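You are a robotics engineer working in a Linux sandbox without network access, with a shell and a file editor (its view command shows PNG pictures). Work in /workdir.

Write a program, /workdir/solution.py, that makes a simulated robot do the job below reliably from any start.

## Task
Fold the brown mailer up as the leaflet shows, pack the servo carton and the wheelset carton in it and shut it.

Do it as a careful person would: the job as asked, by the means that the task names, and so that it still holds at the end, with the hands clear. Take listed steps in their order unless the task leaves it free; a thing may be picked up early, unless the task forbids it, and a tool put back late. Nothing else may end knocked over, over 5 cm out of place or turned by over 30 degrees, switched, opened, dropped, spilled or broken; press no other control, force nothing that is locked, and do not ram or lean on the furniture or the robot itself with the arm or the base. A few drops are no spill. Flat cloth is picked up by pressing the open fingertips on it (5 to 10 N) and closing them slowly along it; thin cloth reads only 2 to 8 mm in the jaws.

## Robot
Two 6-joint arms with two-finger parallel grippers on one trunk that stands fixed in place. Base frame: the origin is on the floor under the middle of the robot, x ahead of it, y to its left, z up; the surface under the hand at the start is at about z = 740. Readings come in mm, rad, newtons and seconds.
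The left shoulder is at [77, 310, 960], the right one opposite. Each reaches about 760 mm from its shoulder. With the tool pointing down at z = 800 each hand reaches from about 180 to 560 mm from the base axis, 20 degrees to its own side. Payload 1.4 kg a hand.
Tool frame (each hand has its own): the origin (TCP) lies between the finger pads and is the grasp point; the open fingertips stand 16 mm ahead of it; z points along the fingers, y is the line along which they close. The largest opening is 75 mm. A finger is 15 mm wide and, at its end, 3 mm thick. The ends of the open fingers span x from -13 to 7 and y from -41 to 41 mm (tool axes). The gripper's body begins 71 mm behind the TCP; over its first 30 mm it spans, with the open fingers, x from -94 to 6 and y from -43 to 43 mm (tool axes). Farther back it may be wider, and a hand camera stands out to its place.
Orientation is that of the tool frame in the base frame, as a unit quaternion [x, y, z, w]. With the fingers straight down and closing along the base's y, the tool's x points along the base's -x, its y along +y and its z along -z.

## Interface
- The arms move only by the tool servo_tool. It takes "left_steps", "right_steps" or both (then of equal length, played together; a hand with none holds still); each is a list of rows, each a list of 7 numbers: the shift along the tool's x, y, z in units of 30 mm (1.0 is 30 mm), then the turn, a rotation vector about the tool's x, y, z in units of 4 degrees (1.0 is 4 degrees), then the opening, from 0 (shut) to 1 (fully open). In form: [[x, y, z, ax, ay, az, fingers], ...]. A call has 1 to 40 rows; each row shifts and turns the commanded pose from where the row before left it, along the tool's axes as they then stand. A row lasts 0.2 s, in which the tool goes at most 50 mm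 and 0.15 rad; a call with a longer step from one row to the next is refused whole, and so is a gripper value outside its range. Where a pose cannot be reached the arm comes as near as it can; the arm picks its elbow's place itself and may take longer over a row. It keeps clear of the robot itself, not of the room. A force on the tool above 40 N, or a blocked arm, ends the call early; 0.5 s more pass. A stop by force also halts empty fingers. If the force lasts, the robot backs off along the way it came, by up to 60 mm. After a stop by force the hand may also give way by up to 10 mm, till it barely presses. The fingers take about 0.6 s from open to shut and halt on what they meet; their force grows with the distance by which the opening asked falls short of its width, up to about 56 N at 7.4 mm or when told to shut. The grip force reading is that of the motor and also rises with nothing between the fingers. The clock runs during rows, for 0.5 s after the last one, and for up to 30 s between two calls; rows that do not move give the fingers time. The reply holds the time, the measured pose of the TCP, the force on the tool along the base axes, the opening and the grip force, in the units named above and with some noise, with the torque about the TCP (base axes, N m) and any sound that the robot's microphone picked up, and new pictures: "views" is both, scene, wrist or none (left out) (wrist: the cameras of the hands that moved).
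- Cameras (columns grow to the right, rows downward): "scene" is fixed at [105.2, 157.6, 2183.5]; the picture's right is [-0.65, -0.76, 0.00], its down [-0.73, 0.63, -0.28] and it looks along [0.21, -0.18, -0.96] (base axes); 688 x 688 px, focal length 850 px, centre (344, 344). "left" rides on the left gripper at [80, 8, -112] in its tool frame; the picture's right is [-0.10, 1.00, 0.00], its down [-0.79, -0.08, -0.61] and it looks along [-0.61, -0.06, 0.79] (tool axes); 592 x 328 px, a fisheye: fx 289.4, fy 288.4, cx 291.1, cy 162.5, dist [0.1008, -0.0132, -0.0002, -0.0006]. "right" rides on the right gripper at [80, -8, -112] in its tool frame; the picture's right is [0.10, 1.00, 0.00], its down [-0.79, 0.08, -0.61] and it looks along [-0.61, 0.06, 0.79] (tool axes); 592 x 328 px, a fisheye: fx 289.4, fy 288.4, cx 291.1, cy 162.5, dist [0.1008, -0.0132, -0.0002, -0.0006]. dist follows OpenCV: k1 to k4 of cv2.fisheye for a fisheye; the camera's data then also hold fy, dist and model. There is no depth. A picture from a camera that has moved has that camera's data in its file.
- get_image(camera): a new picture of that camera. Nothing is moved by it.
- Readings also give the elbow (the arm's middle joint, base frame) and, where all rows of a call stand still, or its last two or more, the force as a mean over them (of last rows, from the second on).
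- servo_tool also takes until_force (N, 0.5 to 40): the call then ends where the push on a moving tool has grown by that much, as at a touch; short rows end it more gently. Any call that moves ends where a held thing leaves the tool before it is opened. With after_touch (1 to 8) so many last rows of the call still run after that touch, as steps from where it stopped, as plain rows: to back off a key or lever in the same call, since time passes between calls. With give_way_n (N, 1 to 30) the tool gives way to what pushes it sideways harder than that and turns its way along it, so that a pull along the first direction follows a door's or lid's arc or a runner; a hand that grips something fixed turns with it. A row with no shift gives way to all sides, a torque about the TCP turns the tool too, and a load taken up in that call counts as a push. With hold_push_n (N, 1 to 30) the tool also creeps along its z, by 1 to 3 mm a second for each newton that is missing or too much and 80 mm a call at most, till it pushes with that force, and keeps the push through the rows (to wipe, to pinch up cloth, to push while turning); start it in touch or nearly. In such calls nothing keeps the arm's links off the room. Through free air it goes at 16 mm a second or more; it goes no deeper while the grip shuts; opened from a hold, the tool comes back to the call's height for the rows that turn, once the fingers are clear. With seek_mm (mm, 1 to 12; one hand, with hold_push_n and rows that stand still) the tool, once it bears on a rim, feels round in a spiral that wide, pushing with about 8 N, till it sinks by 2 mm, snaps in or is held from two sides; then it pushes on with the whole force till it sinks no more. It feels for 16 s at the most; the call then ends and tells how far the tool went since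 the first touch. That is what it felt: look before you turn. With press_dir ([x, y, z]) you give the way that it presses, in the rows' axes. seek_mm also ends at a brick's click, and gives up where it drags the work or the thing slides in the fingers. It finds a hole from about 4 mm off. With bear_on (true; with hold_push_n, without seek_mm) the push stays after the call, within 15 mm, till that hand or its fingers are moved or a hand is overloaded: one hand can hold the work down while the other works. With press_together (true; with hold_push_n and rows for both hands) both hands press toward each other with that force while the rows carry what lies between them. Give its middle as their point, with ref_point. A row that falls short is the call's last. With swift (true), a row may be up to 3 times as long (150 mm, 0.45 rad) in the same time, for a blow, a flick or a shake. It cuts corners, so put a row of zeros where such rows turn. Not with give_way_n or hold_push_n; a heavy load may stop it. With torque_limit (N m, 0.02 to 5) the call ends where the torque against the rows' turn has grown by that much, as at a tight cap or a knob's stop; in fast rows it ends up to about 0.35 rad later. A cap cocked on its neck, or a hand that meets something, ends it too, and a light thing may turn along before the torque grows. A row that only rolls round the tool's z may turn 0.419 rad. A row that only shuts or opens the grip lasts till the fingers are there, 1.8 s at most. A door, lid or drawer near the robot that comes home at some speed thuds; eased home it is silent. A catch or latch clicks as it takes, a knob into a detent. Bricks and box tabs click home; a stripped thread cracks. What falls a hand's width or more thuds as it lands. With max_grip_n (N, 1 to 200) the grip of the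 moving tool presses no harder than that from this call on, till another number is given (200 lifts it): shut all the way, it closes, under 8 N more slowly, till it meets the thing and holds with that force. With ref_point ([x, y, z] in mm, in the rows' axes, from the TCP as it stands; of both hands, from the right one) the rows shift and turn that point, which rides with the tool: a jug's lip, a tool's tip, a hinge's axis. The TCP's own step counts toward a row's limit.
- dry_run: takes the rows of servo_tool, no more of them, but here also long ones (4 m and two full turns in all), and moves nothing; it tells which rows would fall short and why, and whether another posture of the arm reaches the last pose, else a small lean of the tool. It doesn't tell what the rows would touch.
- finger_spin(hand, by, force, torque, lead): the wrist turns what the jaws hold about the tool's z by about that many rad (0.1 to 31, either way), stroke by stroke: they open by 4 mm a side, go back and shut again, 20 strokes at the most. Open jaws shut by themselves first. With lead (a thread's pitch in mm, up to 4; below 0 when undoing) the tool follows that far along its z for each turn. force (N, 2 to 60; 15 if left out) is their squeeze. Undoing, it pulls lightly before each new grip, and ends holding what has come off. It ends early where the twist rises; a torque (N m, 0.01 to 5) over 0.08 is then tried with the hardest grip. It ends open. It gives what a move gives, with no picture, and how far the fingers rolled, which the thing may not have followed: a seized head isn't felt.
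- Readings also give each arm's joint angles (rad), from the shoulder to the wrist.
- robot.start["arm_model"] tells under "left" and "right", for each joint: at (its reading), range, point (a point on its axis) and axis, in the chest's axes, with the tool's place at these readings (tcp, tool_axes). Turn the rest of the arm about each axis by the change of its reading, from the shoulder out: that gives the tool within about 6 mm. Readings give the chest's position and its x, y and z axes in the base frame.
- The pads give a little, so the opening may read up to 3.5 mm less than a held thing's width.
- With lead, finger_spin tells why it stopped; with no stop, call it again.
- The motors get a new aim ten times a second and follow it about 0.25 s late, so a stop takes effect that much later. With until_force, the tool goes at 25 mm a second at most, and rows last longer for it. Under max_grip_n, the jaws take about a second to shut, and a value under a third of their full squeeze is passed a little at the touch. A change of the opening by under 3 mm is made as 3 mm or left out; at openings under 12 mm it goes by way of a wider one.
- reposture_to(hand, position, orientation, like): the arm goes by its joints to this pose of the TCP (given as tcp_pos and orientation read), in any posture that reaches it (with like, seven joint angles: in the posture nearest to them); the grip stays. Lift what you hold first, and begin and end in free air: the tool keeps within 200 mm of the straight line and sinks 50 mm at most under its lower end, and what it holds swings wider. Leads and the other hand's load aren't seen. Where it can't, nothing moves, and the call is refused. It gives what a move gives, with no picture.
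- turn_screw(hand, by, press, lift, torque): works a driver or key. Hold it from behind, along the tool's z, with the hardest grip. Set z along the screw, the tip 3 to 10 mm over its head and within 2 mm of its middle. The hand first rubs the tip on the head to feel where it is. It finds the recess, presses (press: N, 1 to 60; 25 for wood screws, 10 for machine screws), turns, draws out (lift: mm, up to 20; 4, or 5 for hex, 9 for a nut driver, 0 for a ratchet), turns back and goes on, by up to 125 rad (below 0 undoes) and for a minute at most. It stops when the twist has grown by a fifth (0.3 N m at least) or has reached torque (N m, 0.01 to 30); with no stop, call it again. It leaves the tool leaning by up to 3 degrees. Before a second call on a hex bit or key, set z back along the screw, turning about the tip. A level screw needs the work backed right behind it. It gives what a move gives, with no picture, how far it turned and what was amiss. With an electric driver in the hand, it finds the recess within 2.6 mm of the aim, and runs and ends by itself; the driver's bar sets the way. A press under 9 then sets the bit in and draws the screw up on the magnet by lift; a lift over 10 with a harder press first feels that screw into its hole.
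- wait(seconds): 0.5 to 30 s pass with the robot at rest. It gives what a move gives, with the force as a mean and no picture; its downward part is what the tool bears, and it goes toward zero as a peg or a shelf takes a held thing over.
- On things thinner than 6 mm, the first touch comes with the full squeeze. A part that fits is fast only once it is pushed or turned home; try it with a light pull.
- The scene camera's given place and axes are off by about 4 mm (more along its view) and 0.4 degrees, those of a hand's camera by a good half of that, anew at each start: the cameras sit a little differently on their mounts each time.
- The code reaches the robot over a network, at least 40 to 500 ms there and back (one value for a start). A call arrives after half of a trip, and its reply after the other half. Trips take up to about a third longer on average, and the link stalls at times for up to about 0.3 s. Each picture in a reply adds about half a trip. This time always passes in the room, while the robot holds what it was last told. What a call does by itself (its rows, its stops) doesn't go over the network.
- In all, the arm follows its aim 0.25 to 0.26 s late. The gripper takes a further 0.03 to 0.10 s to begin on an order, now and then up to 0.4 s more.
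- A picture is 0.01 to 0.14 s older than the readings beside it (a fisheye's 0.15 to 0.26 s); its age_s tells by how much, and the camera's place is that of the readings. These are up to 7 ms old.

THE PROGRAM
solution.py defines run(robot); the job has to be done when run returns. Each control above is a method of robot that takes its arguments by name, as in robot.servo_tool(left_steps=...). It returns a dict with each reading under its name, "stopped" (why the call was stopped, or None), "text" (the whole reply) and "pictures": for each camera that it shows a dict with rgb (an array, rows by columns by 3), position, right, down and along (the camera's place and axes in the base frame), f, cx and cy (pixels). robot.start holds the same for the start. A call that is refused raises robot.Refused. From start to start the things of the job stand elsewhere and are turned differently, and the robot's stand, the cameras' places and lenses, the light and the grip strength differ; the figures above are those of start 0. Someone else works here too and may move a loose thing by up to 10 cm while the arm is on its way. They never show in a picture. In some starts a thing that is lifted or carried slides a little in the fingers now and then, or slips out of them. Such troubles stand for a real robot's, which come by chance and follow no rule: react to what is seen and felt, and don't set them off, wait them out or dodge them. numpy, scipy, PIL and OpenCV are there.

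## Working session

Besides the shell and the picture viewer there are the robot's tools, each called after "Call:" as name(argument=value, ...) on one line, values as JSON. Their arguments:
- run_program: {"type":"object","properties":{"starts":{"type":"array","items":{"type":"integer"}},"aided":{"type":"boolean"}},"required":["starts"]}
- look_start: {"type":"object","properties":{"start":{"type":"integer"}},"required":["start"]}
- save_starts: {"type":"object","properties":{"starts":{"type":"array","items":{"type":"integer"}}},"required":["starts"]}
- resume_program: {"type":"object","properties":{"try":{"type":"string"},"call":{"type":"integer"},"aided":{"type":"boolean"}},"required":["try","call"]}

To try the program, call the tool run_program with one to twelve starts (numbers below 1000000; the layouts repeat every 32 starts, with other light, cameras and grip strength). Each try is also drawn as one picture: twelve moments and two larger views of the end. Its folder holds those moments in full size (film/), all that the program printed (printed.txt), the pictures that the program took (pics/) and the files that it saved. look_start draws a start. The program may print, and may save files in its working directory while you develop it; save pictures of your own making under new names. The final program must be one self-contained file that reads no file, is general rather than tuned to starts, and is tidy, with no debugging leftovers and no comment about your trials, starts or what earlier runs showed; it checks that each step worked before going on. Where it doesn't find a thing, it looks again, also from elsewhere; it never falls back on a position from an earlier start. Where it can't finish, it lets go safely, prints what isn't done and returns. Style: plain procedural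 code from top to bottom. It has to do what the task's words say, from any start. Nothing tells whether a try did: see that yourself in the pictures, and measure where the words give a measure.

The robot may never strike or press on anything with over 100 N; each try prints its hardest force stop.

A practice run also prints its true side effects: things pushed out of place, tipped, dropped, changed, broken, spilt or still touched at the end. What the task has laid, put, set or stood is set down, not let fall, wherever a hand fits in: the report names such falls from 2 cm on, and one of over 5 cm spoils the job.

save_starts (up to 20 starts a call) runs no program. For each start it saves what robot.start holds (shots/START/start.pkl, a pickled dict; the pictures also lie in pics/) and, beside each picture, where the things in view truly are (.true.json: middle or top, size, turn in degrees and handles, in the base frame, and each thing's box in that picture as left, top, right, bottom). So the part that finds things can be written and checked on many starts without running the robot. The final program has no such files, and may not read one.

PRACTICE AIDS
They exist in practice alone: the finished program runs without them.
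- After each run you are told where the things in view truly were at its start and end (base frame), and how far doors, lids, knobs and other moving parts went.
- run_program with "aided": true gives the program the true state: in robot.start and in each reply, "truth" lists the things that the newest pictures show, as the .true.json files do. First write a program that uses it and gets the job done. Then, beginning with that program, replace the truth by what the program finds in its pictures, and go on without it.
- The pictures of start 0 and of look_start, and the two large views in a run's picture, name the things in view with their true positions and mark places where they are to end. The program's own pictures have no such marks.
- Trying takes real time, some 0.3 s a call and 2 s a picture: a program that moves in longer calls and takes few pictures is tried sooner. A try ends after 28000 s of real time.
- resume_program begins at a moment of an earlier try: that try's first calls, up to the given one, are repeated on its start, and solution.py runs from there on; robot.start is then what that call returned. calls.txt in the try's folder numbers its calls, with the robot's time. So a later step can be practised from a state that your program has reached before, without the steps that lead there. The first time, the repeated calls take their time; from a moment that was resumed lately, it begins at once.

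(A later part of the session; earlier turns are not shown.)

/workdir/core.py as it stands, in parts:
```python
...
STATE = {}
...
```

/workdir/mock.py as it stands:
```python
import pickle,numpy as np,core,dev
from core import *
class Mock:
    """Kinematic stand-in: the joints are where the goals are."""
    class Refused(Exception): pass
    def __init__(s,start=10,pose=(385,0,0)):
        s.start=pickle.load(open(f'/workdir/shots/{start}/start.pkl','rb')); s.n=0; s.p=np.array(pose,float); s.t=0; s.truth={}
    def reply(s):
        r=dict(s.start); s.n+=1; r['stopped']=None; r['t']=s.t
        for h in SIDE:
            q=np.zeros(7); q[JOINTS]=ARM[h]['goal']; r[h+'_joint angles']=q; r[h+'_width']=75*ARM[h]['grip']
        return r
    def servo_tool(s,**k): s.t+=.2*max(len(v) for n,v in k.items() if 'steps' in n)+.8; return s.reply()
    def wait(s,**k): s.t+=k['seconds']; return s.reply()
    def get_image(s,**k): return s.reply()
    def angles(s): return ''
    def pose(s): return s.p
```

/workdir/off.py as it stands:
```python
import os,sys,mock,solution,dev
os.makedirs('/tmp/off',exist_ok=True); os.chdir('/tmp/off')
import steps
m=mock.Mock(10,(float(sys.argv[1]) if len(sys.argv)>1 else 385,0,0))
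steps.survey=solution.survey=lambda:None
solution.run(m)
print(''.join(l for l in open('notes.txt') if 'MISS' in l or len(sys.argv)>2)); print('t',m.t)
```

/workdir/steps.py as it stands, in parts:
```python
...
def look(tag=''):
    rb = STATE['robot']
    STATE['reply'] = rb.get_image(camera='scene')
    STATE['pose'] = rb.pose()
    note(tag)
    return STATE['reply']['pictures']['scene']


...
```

Call:
run_program(starts=[10,6,15], aided=true)

```text
start 10: the program crashed; ended at 5 s after 2 calls; force stops 0; side effects: none; picture: runs/013_start10/film.png
truly, at the start (base frame, mm): brown mailer middle [396.0, -86.0, 741.0], turned -64.0 degrees; servo carton middle [446.0, 223.0, 750.0], turned -5.0 degrees; brown mailer inside top [399.0, -84.0, 743.0], turned -64.0 degrees; wheelset carton middle [441.0, -359.0, 749.0], turned 142.0 degrees; brown mailer left wall top middle [327.0, 55.0, 741.0], turned to 0.0 degrees (shut 90.0, open 0.0); brown mailer left inner wall middle [311.0, 87.0, 741.0], turned to 0.0 degrees (shut 90.0, open 0.0); brown mailer left front ear middle [271.0, -25.0, 741.0], turned to -0.0 degrees (shut 90.0, open 0.0); brown mailer left outer wall middle [342.0, 23.0, 741.0], turned to -0.0 degrees (shut 90.0, open 0.0); brown mailer right front ear middle [367.0, -221.0, 741.0], turned to -0.0 degrees (shut 90.0, open 0.0); brown mailer left back ear middle [424.0, 49.0, 741.0], turned to 0.0 degrees (shut 90.0, open 0.0); brown mailer front wall middle [318.0, -124.0, 741.0], turned to 0.0 degrees (shut 90.0, open 0.0); brown mailer right outer wall middle [449.0, -195.0, 741.0], turned to -0.0 degrees (shut 90.0, open 0.0); brown mailer right wall top middle [464.0, -227.0, 741.0], turned to 0.0 degrees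 (shut 90.0, open 0.0); brown mailer right inner wall middle [480.0, -258.0, 741.0], turned to 0.0 degrees (shut 90.0, open 0.0); brown mailer back wall middle [473.0, -48.0, 741.0], turned to -0.0 degrees (shut 90.0, open 0.0); brown mailer left lid wing middle [505.0, 80.0, 741.0], turned to 0.0 degrees (shut 90.0, open 0.0)
truly, at the end (base frame, mm): brown mailer middle [396.0, -86.0, 741.0], turned -64.0 degrees; servo carton middle [446.0, 223.0, 750.0], turned -5.0 degrees; brown mailer inside top [399.0, -84.0, 743.0], turned -64.0 degrees; wheelset carton middle [441.0, -359.0, 749.0], turned 142.0 degrees; brown mailer right front ear middle [367.0, -221.0, 741.0], turned to -0.0 degrees (shut 90.0, open 0.0); brown mailer right inner wall middle [480.0, -258.0, 741.0], turned to 0.0 degrees (shut 90.0, open 0.0); brown mailer right wall top middle [464.0, -227.0, 741.0], turned to 0.0 degrees (shut 90.0, open 0.0); brown mailer right outer wall middle [449.0, -195.0, 741.0], turned to -0.0 degrees (shut 90.0, open 0.0); brown mailer front wall middle [318.0, -124.0, 741.0], turned to 0.0 degrees (shut 90.0, open 0.0); brown mailer left inner wall middle [311.0, 87.0, 741.0], turned to 0.0 degrees (shut 90.0, open 0.0); brown mailer right back ear middle [520.0, -146.0, 741.0], turned to 0.0 degrees (shut 90.0, open 0.0); brown mailer left wall top middle [327.0, 55.0, 741.0], turned to 0.0 degrees (shut 90.0, open 0.0)
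truly, parts that move: brown mailer left wall top turns from 90 (shut) to 0 (open) degrees: 0 at the start, 0 to 0 on the way, 0 at the end; brown mailer left inner wall turns from 90 (shut) to 0 (open) degrees: 0 at the start, 0 to 0 on the way, 0 at the end; brown mailer left front ear turns from 90 (shut) to 0 (open) degrees: -0 at the start, -0 to -0 on the way, -0 at the end; brown mailer left outer wall turns from 90 (shut) to 0 (open) degrees: -0 at the start, -0 to -0 on the way, -0 at the end; brown mailer right front ear turns from 90 (shut) to 0 (open) degrees: -0 at the start, -0 to -0 on the way, -0 at the end; brown mailer left back ear turns from 90 (shut) to 0 (open) degrees: 0 at the start, 0 to 0 on the way, 0 at the end; brown mailer front wall turns from 90 (shut) to 0 (open) degrees: 0 at the start, 0 to 0 on the way, 0 at the end; brown mailer right outer wall turns from 90 (shut) to 0 (open) degrees: -0 at the start, -0 to -0 on the way, -0 at the end
Traceback (most recent call last):
  File "solution.py", line 24, in run
    begin(robot)
    ~~~~~^^^^^^^
  File "solution.py", line 5, in begin
    set_up(robot); park('left','right'); look('start'); survey()
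                                         ~~~~^^^^^^^^^
  File "/workdir/steps.py", line 63, in look
    note(tag)
    ~~~~^^^^^
  File "/workdir/steps.py", line 56, in note
    say(rb.n, round(STATE['reply']['t']), tag, *more, *(('MISS', miss) if miss > .5 else ()))
                    ~~~~~~~~~~~~~~^^^^^
KeyError: 't'

start 6: the program crashed; ended at 5 s after 2 calls; force stops 0; side effects: none; picture: runs/013_start6/film.png
truly, at the start (base frame, mm): brown mailer middle [398.0, -159.0, 741.0], turned -86.0 degrees; servo carton middle [473.0, 222.0, 750.0], turned -18.0 degrees; brown mailer inside top [402.0, -159.0, 743.0], turned -86.0 degrees; wheelset carton middle [434.0, -493.0, 749.0], turned -25.0 degrees; brown mailer left front ear middle [306.0, -56.0, 741.0], turned to -0.0 degrees (shut 90.0, open 0.0); brown mailer left inner wall middle [386.0, 32.0, 741.0], turned to 0.0 degrees (shut 90.0, open 0.0); brown mailer left wall top middle [388.0, -3.0, 741.0], turned to 0.0 degrees (shut 90.0, open 0.0); brown mailer left outer wall middle [390.0, -39.0, 741.0], turned to -0.0 degrees (shut 90.0, open 0.0); brown mailer front wall middle [312.0, -165.0, 741.0], turned to 0.0 degrees (shut 90.0, open 0.0); brown mailer left back ear middle [476.0, -45.0, 741.0], turned to 0.0 degrees (shut 90.0, open 0.0); brown mailer back wall middle [485.0, -154.0, 741.0], turned to -0.0 degrees (shut 90.0, open 0.0); brown mailer left lid wing middle [563.0, -48.0, 741.0], turned to 0.0 degrees (shut 90.0, open 0.0); brown mailer right inner wall middle [411.0, -351.0, 741.0], turned to 0.0 degrees (shut 90.0, open 0.0); brown mailer right front ear middle [320.0, -274.0, 741.0], turned to -0.0 degrees (shut 90.0, open 0.0); brown mailer right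 wall top middle [408.0, -316.0, 741.0], turned to 0.0 degrees (shut 90.0, open 0.0); brown mailer right outer wall middle [406.0, -280.0, 741.0], turned to -0.0 degrees (shut 90.0, open 0.0)
truly, at the end (base frame, mm): brown mailer middle [398.0, -159.0, 741.0], turned -86.0 degrees; servo carton middle [473.0, 222.0, 750.0], turned -18.0 degrees; brown mailer inside top [402.0, -159.0, 743.0], turned -86.0 degrees; wheelset carton middle [434.0, -493.0, 749.0], turned -25.0 degrees; brown mailer right inner wall middle [411.0, -351.0, 741.0], turned to 0.0 degrees (shut 90.0, open 0.0); brown mailer right front ear middle [320.0, -274.0, 741.0], turned to -0.0 degrees (shut 90.0, open 0.0); brown mailer right wall top middle [408.0, -316.0, 741.0], turned to 0.0 degrees (shut 90.0, open 0.0); brown mailer right outer wall middle [406.0, -280.0, 741.0], turned to -0.0 degrees (shut 90.0, open 0.0); brown mailer front wall middle [312.0, -165.0, 741.0], turned to 0.0 degrees (shut 90.0, open 0.0); brown mailer right back ear middle [490.0, -262.0, 741.0], turned to 0.0 degrees (shut 90.0, open 0.0); brown mailer back wall middle [485.0, -154.0, 741.0], turned to -0.0 degrees (shut 90.0, open 0.0); brown mailer right lid wing middle [576.0, -249.0, 741.0], turned to 0.0 degrees (shut 90.0, open 0.0); brown mailer left front ear middle [306.0, -56.0, 741.0], turned to -0.0 degrees (shut 90.0, open 0.0)
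truly, parts that move: brown mailer left front ear turns from 90 (shut) to 0 (open) degrees: -0 at the start, -0 to -0 on the way, -0 at the end; brown mailer left inner wall turns from 90 (shut) to 0 (open) degrees: 0 at the start, 0 to 0 on the way, 0 at the end; brown mailer left wall top turns from 90 (shut) to 0 (open) degrees: 0 at the start, 0 to 0 on the way, 0 at the end; brown mailer left outer wall turns from 90 (shut) to 0 (open) degrees: -0 at the start, -0 to -0 on the way, -0 at the end; brown mailer front wall turns from 90 (shut) to 0 (open) degrees: 0 at the start, 0 to 0 on the way, 0 at the end; brown mailer left back ear turns from 90 (shut) to 0 (open) degrees: 0 at the start, 0 to 0 on the way, 0 at the end; brown mailer back wall turns from 90 (shut) to 0 (open) degrees: -0 at the start, -0 to -0 on the way, -0 at the end; brown mailer left lid wing turns from 90 (shut) to 0 (open) degrees: 0 at the start, 0 to 0 on the way, 0 at the end
Traceback (most recent call last):
  File "solution.py", line 24, in run
    begin(robot)
    ~~~~~^^^^^^^
  File "solution.py", line 5, in begin
    set_up(robot); park('left','right'); look('start'); survey()
                                         ~~~~^^^^^^^^^
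  File "/workdir/steps.py", line 63, in look
    note(tag)
    ~~~~^^^^^
  File "/workdir/steps.py", line 56, in note
    say(rb.n, round(STATE['reply']['t']), tag, *more, *(('MISS', miss) if miss > .5 else ()))
                    ~~~~~~~~~~~~~~^^^^^
KeyError: 't'

start 15: the program crashed; ended at 4 s after 2 calls; force stops 0; side effects: none; picture: runs/013_start15/film.png
truly, at the start (base frame, mm): brown mailer middle [466.0, -48.0, 741.0], turned -102.0 degrees; servo carton middle [497.0, 254.0, 750.0], turned 159.0 degrees; brown mailer inside top [470.0, -49.0, 743.0], turned -102.0 degrees; wheelset carton middle [537.0, -374.0, 749.0], turned 172.0 degrees; brown mailer left front ear middle [407.0, 76.0, 741.0], turned to -0.0 degrees (shut 90.0, open 0.0); brown mailer front wall middle [382.0, -30.0, 741.0], turned to 0.0 degrees (shut 90.0, open 0.0); brown mailer left outer wall middle [492.0, 70.0, 741.0], turned to -0.0 degrees (shut 90.0, open 0.0); brown mailer left wall top middle [500.0, 105.0, 741.0], turned to 0.0 degrees (shut 90.0, open 0.0); brown mailer left inner wall middle [508.0, 139.0, 741.0], turned to 0.0 degrees (shut 90.0, open 0.0); brown mailer right front ear middle [360.0, -136.0, 741.0], turned to -0.0 degrees (shut 90.0, open 0.0); brown mailer left back ear middle [573.0, 40.0, 741.0], turned to 0.0 degrees (shut 90.0, open 0.0); brown mailer back wall middle [551.0, -67.0, 741.0], turned to -0.0 degrees (shut 90.0, open 0.0); brown mailer right outer wall middle [440.0, -167.0, 741.0], turned to -0.0 degrees (shut 90.0, open 0.0); brown mailer right inner wall middle [425.0, -236.0, 741.0], turned to 0.0 degrees (shut 90.0, open 0.0); brown mailer right wall top middle [433.0, -202.0, 741.0], turned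 to 0.0 degrees (shut 90.0, open 0.0); brown mailer right back ear middle [526.0, -173.0, 741.0], turned to 0.0 degrees (shut 90.0, open 0.0)
truly, at the end (base frame, mm): brown mailer middle [466.0, -48.0, 741.0], turned -102.0 degrees; servo carton middle [497.0, 254.0, 750.0], turned 159.0 degrees; brown mailer inside top [470.0, -49.0, 743.0], turned -102.0 degrees; wheelset carton middle [537.0, -374.0, 749.0], turned 172.0 degrees; brown mailer right inner wall middle [425.0, -236.0, 741.0], turned to 0.0 degrees (shut 90.0, open 0.0); brown mailer right wall top middle [433.0, -202.0, 741.0], turned to 0.0 degrees (shut 90.0, open 0.0); brown mailer right front ear middle [360.0, -136.0, 741.0], turned to -0.0 degrees (shut 90.0, open 0.0); brown mailer right outer wall middle [440.0, -167.0, 741.0], turned to -0.0 degrees (shut 90.0, open 0.0); brown mailer right back ear middle [526.0, -173.0, 741.0], turned to 0.0 degrees (shut 90.0, open 0.0); brown mailer left inner wall middle [508.0, 139.0, 741.0], turned to 0.0 degrees (shut 90.0, open 0.0); brown mailer left front ear middle [407.0, 76.0, 741.0], turned to -0.0 degrees (shut 90.0, open 0.0); brown mailer left wall top middle [500.0, 105.0, 741.0], turned to 0.0 degrees (shut 90.0, open 0.0)
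truly, parts that move: brown mailer left front ear turns from 90 (shut) to 0 (open) degrees: -0 at the start, -0 to -0 on the way, -0 at the end; brown mailer front wall turns from 90 (shut) to 0 (open) degrees: 0 at the start, 0 to 0 on the way, 0 at the end; brown mailer left outer wall turns from 90 (shut) to 0 (open) degrees: -0 at the start, -0 to -0 on the way, -0 at the end; brown mailer left wall top turns from 90 (shut) to 0 (open) degrees: 0 at the start, 0 to 0 on the way, 0 at the end; brown mailer left inner wall turns from 90 (shut) to 0 (open) degrees: 0 at the start, 0 to 0 on the way, 0 at the end; brown mailer right front ear turns from 90 (shut) to 0 (open) degrees: -0 at the start, -0 to -0 on the way, -0 at the end; brown mailer left back ear turns from 90 (shut) to 0 (open) degrees: 0 at the start, 0 to 0 on the way, 0 at the end; brown mailer back wall turns from 90 (shut) to 0 (open) degrees: -0 at the start, -0 to -0 on the way, -0 at the end
Traceback (most recent call last):
  File "solution.py", line 24, in run
    begin(robot)
    ~~~~~^^^^^^^
  File "solution.py", line 5, in begin
    set_up(robot); park('left','right'); look('start'); survey()
                                         ~~~~^^^^^^^^^
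  File "/workdir/steps.py", line 63, in look
    note(tag)
    ~~~~^^^^^
  File "/workdir/steps.py", line 56, in note
    say(rb.n, round(STATE['reply']['t']), tag, *more, *(('MISS', miss) if miss > .5 else ()))
                    ~~~~~~~~~~~~~~^^^^^
KeyError: 't'
```

```bash
cd /workdir && for s in 10 6 15; do echo == $s; cut -c1-200 runs/013_start$s/notes.txt | tail -n +12; done
```

```text
== 10
== 6
== 15cut: runs/013_start10/notes.txt: No such file or directory
cut: runs/013_start6/notes.txt: No such file or directory
cut: runs/013_start15/notes.txt: No such file or directory
```

```bash
cd /workdir && python3 - <<'EOF'
s=open('steps.py').read()
s=s.replace("STATE['reply'] = rb.get_image(camera='scene')","STATE['reply'] = {**STATE['reply'], 'pictures': rb.get_image(camera='scene')['pictures']}")
open('steps.py','w').write(s)
s=open('mock.py').read()
s=s.replace("def get_image(s,**k): return s.reply()","def get_image(s,**k): return {'pictures':s.reply()['pictures']}")
open('mock.py','w').write(s)
EOF
python3 off.py
```

```text
t 37.00000000000001
```

Call:
run_program(starts=[10,15], aided=true)

```text
start 10: the program ran to its end; ended at 152 s after 67 calls; force stops 1, the hardest at 40 N; side effects: swap box is still touched; picture: runs/014_start10/film.png
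truly, at the start (base frame, mm): brown mailer middle [396.0, -86.0, 741.0], turned -64.0 degrees; servo carton middle [446.0, 223.0, 750.0], turned -5.0 degrees; brown mailer inside top [399.0, -84.0, 743.0], turned -64.0 degrees; wheelset carton middle [441.0, -359.0, 749.0], turned 142.0 degrees; brown mailer left wall top middle [327.0, 55.0, 741.0], turned to 0.0 degrees (shut 90.0, open 0.0); brown mailer left inner wall middle [311.0, 87.0, 741.0], turned to 0.0 degrees (shut 90.0, open 0.0); brown mailer left front ear middle [271.0, -25.0, 741.0], turned to -0.0 degrees (shut 90.0, open 0.0); brown mailer left outer wall middle [342.0, 23.0, 741.0], turned to -0.0 degrees (shut 90.0, open 0.0); brown mailer right front ear middle [367.0, -221.0, 741.0], turned to -0.0 degrees (shut 90.0, open 0.0); brown mailer left back ear middle [424.0, 49.0, 741.0], turned to 0.0 degrees (shut 90.0, open 0.0); brown mailer front wall middle [318.0, -124.0, 741.0], turned to 0.0 degrees (shut 90.0, open 0.0); brown mailer right outer wall middle [449.0, -195.0, 741.0], turned to -0.0 degrees (shut 90.0, open 0.0); brown mailer right wall top middle [464.0, -227.0, 741.0], turned to 0.0 degrees (shut 90.0, open 0.0); brown mailer right inner wall middle [480.0, -258.0, 741.0], turned to 0.0 degrees (shut 90.0, open 0.0); brown mailer back wall middle [473.0, -48.0, 741.0], turned to -0.0 degrees (shut 90.0, open 0.0); brown mailer left lid wing middle [505.0, 80.0, 741.0], turned to 0.0 degrees (shut 90.0, open 0.0)
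truly, at the end (base frame, mm): brown mailer middle [407.0, -6.0, 742.0], turned -78.0 degrees; servo carton middle [461.0, 229.0, 750.0], turned -1.0 degrees; brown mailer inside top [411.0, -5.0, 743.0], turned -78.0 degrees; wheelset carton middle [441.0, -359.0, 749.0], turned 142.0 degrees; brown mailer left front ear middle [302.0, 83.0, 742.0], turned to 0.0 degrees (shut 90.0, open 0.0); brown mailer left outer wall middle [383.0, 113.0, 742.0], turned to 0.0 degrees (shut 90.0, open 0.0); brown mailer front wall middle [323.0, -23.0, 742.0], turned to 0.1 degrees (shut 90.0, open 0.0); brown mailer right lid wing middle [596.0, -69.0, 742.0], turned to 0.7 degrees (shut 90.0, open 0.0); brown mailer left wall top middle [375.0, 148.0, 742.0], turned to 0.2 degrees (shut 90.0, open 0.0); brown mailer right back ear middle [513.0, -94.0, 742.0], turned to 0.1 degrees (shut 90.0, open 0.0); brown mailer left inner wall middle [368.0, 182.0, 742.0], turned to 0.1 degrees (shut 90.0, open 0.0); brown mailer lid middle [575.0, 30.0, 742.0], turned to -0.0 degrees (shut 90.0, open 0.0); brown mailer left back ear middle [468.0, 118.0, 742.0], turned to 0.0 degrees (shut 90.0, open 0.0); brown mailer back wall middle [492.0, 12.0, 742.0], turned to 0.0 degrees (shut 90.0, open 0.0); brown mailer tuck flap middle [655.0, 47.0, 742.0], turned to 0.0 degrees (shut 90.0, open 0.0); brown mailer right outer wall middle [432.0, -124.0, 742.0], turned to 0.0 degrees (shut 90.0, open 0.0)
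truly, parts that move: brown mailer left wall top turns from 90 (shut) to 0 (open) degrees: 0 at the start, 0 to 0.2 on the way, 0.2 at the end; brown mailer left inner wall turns from 90 (shut) to 0 (open) degrees: 0 at the start, 0 to 0.1 on the way, 0.1 at the end; brown mailer left front ear turns from 90 (shut) to 0 (open) degrees: -0 at the start, -0 to -0 on the way, 0 at the end; brown mailer left outer wall turns from 90 (shut) to 0 (open) degrees: -0 at the start, -0 to -0 on the way, 0 at the end; brown mailer right front ear turns from 90 (shut) to 0 (open) degrees: -0 at the start, -0 to -0 on the way, 0 at the end; brown mailer left back ear turns from 90 (shut) to 0 (open) degrees: 0 at the start, 0 to 0 on the way, 0 at the end; brown mailer front wall turns from 90 (shut) to 0 (open) degrees: 0 at the start, 0 to 0.1 on the way, 0.1 at the end; brown mailer right outer wall turns from 90 (shut) to 0 (open) degrees: -0 at the start, -0 to 0.1 on the way, 0 at the end

start 15: the program ran to its end; ended at 140 s after 67 calls; force stops 1, the hardest at 40 N; side effects: swap box is still touched; picture: runs/014_start15/film.png
truly, at the start (base frame, mm): brown mailer middle [466.0, -48.0, 741.0], turned -102.0 degrees; servo carton middle [497.0, 254.0, 750.0], turned 159.0 degrees; brown mailer inside top [470.0, -49.0, 743.0], turned -102.0 degrees; wheelset carton middle [537.0, -374.0, 749.0], turned 172.0 degrees; brown mailer left front ear middle [407.0, 76.0, 741.0], turned to -0.0 degrees (shut 90.0, open 0.0); brown mailer front wall middle [382.0, -30.0, 741.0], turned to 0.0 degrees (shut 90.0, open 0.0); brown mailer left outer wall middle [492.0, 70.0, 741.0], turned to -0.0 degrees (shut 90.0, open 0.0); brown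 mailer left wall top middle [500.0, 105.0, 741.0], turned to 0.0 degrees (shut 90.0, open 0.0); brown mailer left inner wall middle [508.0, 139.0, 741.0], turned to 0.0 degrees (shut 90.0, open 0.0); brown mailer right front ear middle [360.0, -136.0, 741.0], turned to -0.0 degrees (shut 90.0, open 0.0); brown mailer left back ear middle [573.0, 40.0, 741.0], turned to 0.0 degrees (shut 90.0, open 0.0); brown mailer back wall middle [551.0, -67.0, 741.0], turned to -0.0 degrees (shut 90.0, open 0.0); brown mailer right outer wall middle [440.0, -167.0, 741.0], turned to -0.0 degrees (shut 90.0, open 0.0); brown mailer right inner wall middle [425.0, -236.0, 741.0], turned to 0.0 degrees (shut 90.0, open 0.0); brown mailer right wall top middle [433.0, -202.0, 741.0], turned to 0.0 degrees (shut 90.0, open 0.0); brown mailer right back ear middle [526.0, -173.0, 741.0], turned to 0.0 degrees (shut 90.0, open 0.0)
truly, at the end (base frame, mm): brown mailer middle [411.0, 4.0, 741.0], turned -86.0 degrees; servo carton middle [497.0, 254.0, 750.0], turned 159.0 degrees; brown mailer inside top [415.0, 5.0, 743.0], turned -86.0 degrees; wheelset carton middle [537.0, -374.0, 749.0], turned 172.0 degrees; brown mailer left front ear middle [318.0, 107.0, 742.0], turned to 0.0 degrees (shut 90.0, open 0.0); brown mailer left outer wall middle [402.0, 125.0, 742.0], turned to 0.0 degrees (shut 90.0, open 0.0); brown mailer front wall middle [325.0, -1.0, 742.0], turned to 0.0 degrees (shut 90.0, open 0.0); brown mailer right lid wing middle [589.0, -85.0, 742.0], turned to -0.0 degrees (shut 90.0, open 0.0); brown mailer left wall top middle [400.0, 161.0, 742.0], turned to 0.1 degrees (shut 90.0, open 0.0); brown mailer right back ear middle [503.0, -98.0, 742.0], turned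 to 0.0 degrees (shut 90.0, open 0.0); brown mailer lid middle [582.0, 16.0, 742.0], turned to -0.0 degrees (shut 90.0, open 0.0); brown mailer left inner wall middle [397.0, 196.0, 742.0], turned to 0.0 degrees (shut 90.0, open 0.0); brown mailer left back ear middle [488.0, 119.0, 742.0], turned to 0.0 degrees (shut 90.0, open 0.0); brown mailer back wall middle [497.0, 10.0, 742.0], turned to 0.0 degrees (shut 90.0, open 0.0); brown mailer tuck flap middle [663.0, 22.0, 742.0], turned to 0.0 degrees (shut 90.0, open 0.0); brown mailer right outer wall middle [419.0, -116.0, 742.0], turned to 0.0 degrees (shut 90.0, open 0.0)
truly, parts that move: brown mailer left front ear turns from 90 (shut) to 0 (open) degrees: -0 at the start, -0 to -0 on the way, 0 at the end; brown mailer front wall turns from 90 (shut) to 0 (open) degrees: 0 at the start, 0 to 0 on the way, 0 at the end; brown mailer left outer wall turns from 90 (shut) to 0 (open) degrees: -0 at the start, -0 to -0 on the way, 0 at the end; brown mailer left wall top turns from 90 (shut) to 0 (open) degrees: 0 at the start, 0 to 0.1 on the way, 0.1 at the end; brown mailer left inner wall turns from 90 (shut) to 0 (open) degrees: 0 at the start, 0 to 0 on the way, 0 at the end; brown mailer right front ear turns from 90 (shut) to 0 (open) degrees: -0 at the start, -0 to -0 on the way, 0 at the end; brown mailer left back ear turns from 90 (shut) to 0 (open) degrees: 0 at the start, 0 to 0 on the way, 0 at the end; brown mailer back wall turns from 90 (shut) to 0 (open) degrees: -0 at the start, -0 to -0 on the way, 0 at the end
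```

```bash
cd /workdir && for s in 10 15; do echo == $s; cut -c1-200 runs/014_start$s/notes.txt | tail -n +12; done
```

```text
== 10
cal [394.2 -86.9  26.2] [0.4, 11.1, 3.2, 1.9, 3.0, 3.8, 3.9, 5.9, 3.6, 2.8]
17 76 down l [ 3.7 94.7  1.6] F [ 0.1  2.9 14.3]
17 76 down r [-42.8  77.4   2.1] F [-4.   2.5 16.5]
18 79 there l [ 71.5 150.2   1.7] F [-0.5 -6.1  3.2]
18 79 there r [-29.8 -21.4   3.9] F [-3.8  1.6  7.6]
20 81 dragged [402. -28.  13.] 
22 84 down l [-10.4  94.7   1.2] F [-0.6  2.3 14. ]
22 84 down r [-30.7  84.7   2.7] F [-2.8  0.7 15.1]
23 86 there l [  1.4 112.1   1.5] F [ 0.6 -4.   4.9]
23 86 there r [-44.5  55.6   3.6] F [4.6 2.9 3. ]
25 87 dragged [399. -14.   8.] 
27 90 down l [-12.3  93.    1. ] F [-2.8  3.2 16.4]
27 90 down r [-26.4  88.4   2. ] F [-4.8  1.4 16.7]
28 92 there l [-11.2  97.3   1.4] F [ 0.4 -3.8  5.2]
28 92 there r [-32.8  79.1   3.7] F [5.5 2.5 4.9]
30 94 dragged [399. -11.   7.] 
32 97 down l [-15.1  93.9   1. ] F [-1.2  2.4 13.8]
32 97 down r [-25.7  87.8   2.7] F [-3.5  1.6 15. ]
33 99 there l [-15.   96.    1.3] F [ 0.8 -4.4  5.6]
33 99 there r [-29.5  83.1   3.5] F [5.5 3.1 4.7]
35 101 dragged [398. -10.   7.] 
!! stopped 37 stopped in row 4 (left hand): the force on the tool passed its limit at 40 N (the readings are from after the stop); the commanded pose is now the measured one
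   >> 37 ['stops so far: 1, the hardest at 40 N', 'stopped in row 4 (left hand): the force on the tool passed its limit at 40 N (the readings are from after the stop); the commanded pose is now the me
37 104 down l [-12.9  93.3   2.8] F [-1.   1.2  1. ]
37 104 down r [-22.1  88.1   4.1] F [-1.2  1.1  2.9]
   >> 38 ['stops so far: 1, the hardest at 40 N']
38 106 there l [-13.5  97.2   1.2] F [ 1.2 -3.6  4.9]
38 106 there r [-30.7  81.8   3.3] F [6.6 2.1 4.8]
   >> 39 ['stops so far: 1, the hardest at 40 N']
40 107 dragged [398.  -9.   6.] 
   >> 41 ['stops so far: 1, the hardest at 40 N']
   >> 42 ['stops so far: 1, the hardest at 40 N']
42 110 down l [-16.1  93.7   1. ] F [-2.9  3.1 16. ]
42 110 down r [-24.2  89.4   2.3] F [-2.4  1.7 18.5]
   >> 43 ['stops so far: 1, the hardest at 40 N']
43 112 there l [-15.6  95.3   1.9] F [ 0.7 -2.9  5.5]
43 112 there r [-26.6  87.6   2.8] F [5.7 2.5 5.9]
   >> 44 ['stops so far: 1, the hardest at 40 N']
45 114 dragged [398.  -9.   6.] 
   >> 46 ['stops so far: 1, the hardest at 40 N']
   >> 47 ['stops so far: 1, the hardest at 40 N']
47 117 down l [-17.   94.6   1.1] F [-1.4  3.7 16.3]
47 117 down r [-25.1  89.9   2.4] F [-2.5  2.7 14.6]
   >> 48 ['stops so far: 1, the hardest at 40 N']
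48 119 there l [-17.   96.    1.7] F [ 0.5 -3.2  5.5]
48 119 there r [-26.7  88.3   3. ] F [5.1 4.1 6.1]
   >> 49 ['stops so far: 1, the hardest at 40 N']
50 120 dragged [398.  -9.   6.] 
   >> 51 ['stops so far: 1, the hardest at 40 N']
   >> 52 ['stops so far: 1, the hardest at 40 N']
   >> 53 ['stops so far: 1, the hardest at 40 N']
   >> 54 ['stops so far: 1, the hardest at 40 N']
54 129 touch l [-42.6  59.1   3.2] F [-0.3  2.   5.7]
   >> 55 ['stops so far: 1, the hardest at 40 N']
55 131 hold l [-45.3  60.8  -1.9] F [-3.7  4.3 19.4]
56 131 held [401. -11.   7.] 
   >> 57 ['stops so far: 1, the hardest at 40 N']
   >> 58 ['stops so far: 1, the hardest at 40 N']
58 134 land r [180.  143.1   1.5] F [-4.9  0.7  6.2]
   >> 59 ['stops so far: 1, the hardest at 40 N']
   >> 60 ['stops so far: 1, the hardest at 40 N']
60 137 edge r [187.  121.2   3.3] F [-5.3  4.6  1.7]
   >> 61 ['stops so far: 1, the hardest at 40 N']
61 140 peeled r [170.4  93.6  12.5] F [-1.3 -0.3 -3.3] [406.  -7.  11.] RLW=0.7
   >> 62 ['stops so far: 1, the hardest at 40 N']
62 141 let go r [181.1 141.5  29.4] F [ 9.4 -1.9 -0.8] [406.  -7.  11.] RLW=0.7
   >> 63 ['stops so far: 1, the hardest at 40 N']
   >> 64 ['stops so far: 1, the hardest at 40 N']
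64 146 land r [179.2 150.2  -0.3] F [-4.1  2.1  4. ] MISS 0.5
   >> 65 ['stops so far: 1, the hardest at 40 N']
   >> 66 ['stops so far: 1, the hardest at 40 N']
66 149 under r [175.4 111.    0.2] F [-0.5  1.5 -1. ] [407.  -6.  12.] RLW=0.7
   >> 67 ['stops so far: 1, the hardest at 40 N']
67 152 lifted r [172.6  72.5  46.1] F [-12.3  -1.3   2.2] [407.  -6.  12.] RLW=0.7
== 15
cal [464.1 -48.7 -12.1] [0.7, 7.2, 1.6, 4.0, 1.9, 3.1, 5.4, 2.1, 5.6, 2.4, 2.5]
17 73 down l [-31.1  83.5   1.3] F [-1.1 -0.1 12.8]
17 73 down r [-12.1  91.7   2.2] F [-0.9  2.  13.6]
18 76 there l [-120.7  108.9    2.1] F [ 6.8 -0.8  2.7]
18 76 there r [-66.4  55.2   4. ] F [ 4.5 -0.6  3.7]
20 78 dragged [420.  -6.  -4.] 
22 80 down l [-24.1  89.3   2.2] F [-2.6  0.9 13.9]
22 80 down r [-15.4  91.5   3.2] F [-1.6  1.6 14.9]
23 82 there l [-48.1  89.7   3.1] F [6.2 0.  3.5]
23 82 there r [-28.3  86.5   3.9] F [ 5.7 -0.2  4.9]
25 84 dragged [407.  -1.  -2.] 
27 86 down l [-22.   90.    2.1] F [-4.2  2.  15.9]
27 86 down r [-15.9  90.6   3.1] F [-2.7  2.  16.9]
28 88 there l [-29.2  89.2   3. ] F [ 5.4 -0.4  3.4]
28 88 there r [-19.7  89.6   3.7] F [ 5.7 -0.3  4.1]
30 89 dragged [404.  -1.  -1.] 
32 92 down l [-21.8  90.    2.4] F [-2.5  1.5 16.5]
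32 92 down r [-19.6  91.7   3.2] F [-3.4  3.2 16.3]
33 94 there l [-23.7  88.8   3.2] F [ 6.7 -0.3  3.8]
33 94 there r [-21.1  91.6   3.9] F [5.1 0.4 5.4]
35 95 dragged [404.   0.  -1.] 
37 98 down l [-21.7  91.1   1.8] F [-2.2  0.9 15. ]
37 98 down r [-18.4  92.5   2.9] F [-3.5  2.2 16.7]
38 100 there l [-23.1  89.6   3. ] F [4.9 0.6 4.2]
38 100 there r [-20.5  91.4   3.6] F [5.3 0.2 5.2]
40 101 dragged [404.   0.  -1.] 
!! stopped 42 stopped in row 4 (left hand): the force on the tool passed its limit at 40 N (the readings are from after the stop); the commanded pose is now the measured one
   >> 42 ['stops so far: 1, the hardest at 40 N', 'stopped in row 4 (left hand): the force on the tool passed its limit at 40 N (the readings are from after the stop); the commanded pose is now the me
42 103 down l [-19.9  92.2   3.6] F [-0.8 -0.2  2. ]
42 103 down r [-17.6  92.2   4.2] F [-1.1  0.   2.8]
   >> 43 ['stops so far: 1, the hardest at 40 N']
43 105 there l [-22.6  90.3   3.4] F [6.8 0.  3.9]
43 105 there r [-20.6  91.2   3.6] F [4.5 1.  4.4]
   >> 44 ['stops so far: 1, the hardest at 40 N']
45 107 dragged [404.   0.  -1.] 
   >> 46 ['stops so far: 1, the hardest at 40 N']
   >> 47 ['stops so far: 1, the hardest at 40 N']
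47 109 down l [-21.9  90.8   2.3] F [-2.6  1.  14.6]
47 109 down r [-18.4  92.5   2.9] F [-3.6  2.3 16.6]
   >> 48 ['stops so far: 1, the hardest at 40 N']
48 111 there l [-23.9  89.8   3.4] F [6.2 0.6 3.6]
48 111 there r [-20.5  91.3   3.6] F [5.3 0.4 5.1]
   >> 49 ['stops so far: 1, the hardest at 40 N']
50 112 dragged [404.   0.  -1.] 
   >> 51 ['stops so far: 1, the hardest at 40 N']
   >> 52 ['stops so far: 1, the hardest at 40 N']
   >> 53 ['stops so far: 1, the hardest at 40 N']
   >> 54 ['stops so far: 1, the hardest at 40 N']
54 120 touch l [-42.2  59.9   3.6] F [-1.6 -0.7  4.5]
   >> 55 ['stops so far: 1, the hardest at 40 N']
55 122 hold l [-45.2  60.4  -0.7] F [-1.   2.2 17.5]
56 122 held [404.   0.  -1.] 
   >> 57 ['stops so far: 1, the hardest at 40 N']
   >> 58 ['stops so far: 1, the hardest at 40 N']
58 125 land r [181.4 142.7   2. ] F [-0.2  0.   6.5]
   >> 59 ['stops so far: 1, the hardest at 40 N']
   >> 60 ['stops so far: 1, the hardest at 40 N']
60 127 edge r [181.4 114.7   3.9] F [-5.6  4.5  3.3]
   >> 61 ['stops so far: 1, the hardest at 40 N']
61 130 peeled r [173.1  93.4  18.5] F [-1.3  0.6 -3.2] [410.   4.   3.] 
   >> 62 ['stops so far: 1, the hardest at 40 N']
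62 131 let go r [182.8 138.   33.3] F [ 8.6 -2.5 -2. ] [410.   4.   3.] 
   >> 63 ['stops so far: 1, the hardest at 40 N']
   >> 64 ['stops so far: 1, the hardest at 40 N']
64 135 land r [181.9 150.4   0.6] F [-7.7  1.1  3.2]
   >> 65 ['stops so far: 1, the hardest at 40 N']
   >> 66 ['stops so far: 1, the hardest at 40 N']
66 138 under r [178.  112.1   2.3] F [ 8.1  2.3 -2.4] [411.   4.   4.] 
   >> 67 ['stops so far: 1, the hardest at 40 N']
67 140 lifted r [169.7  70.4  46.9] F [-8.8  0.8  2.4] [411.   4.   4.] 
```

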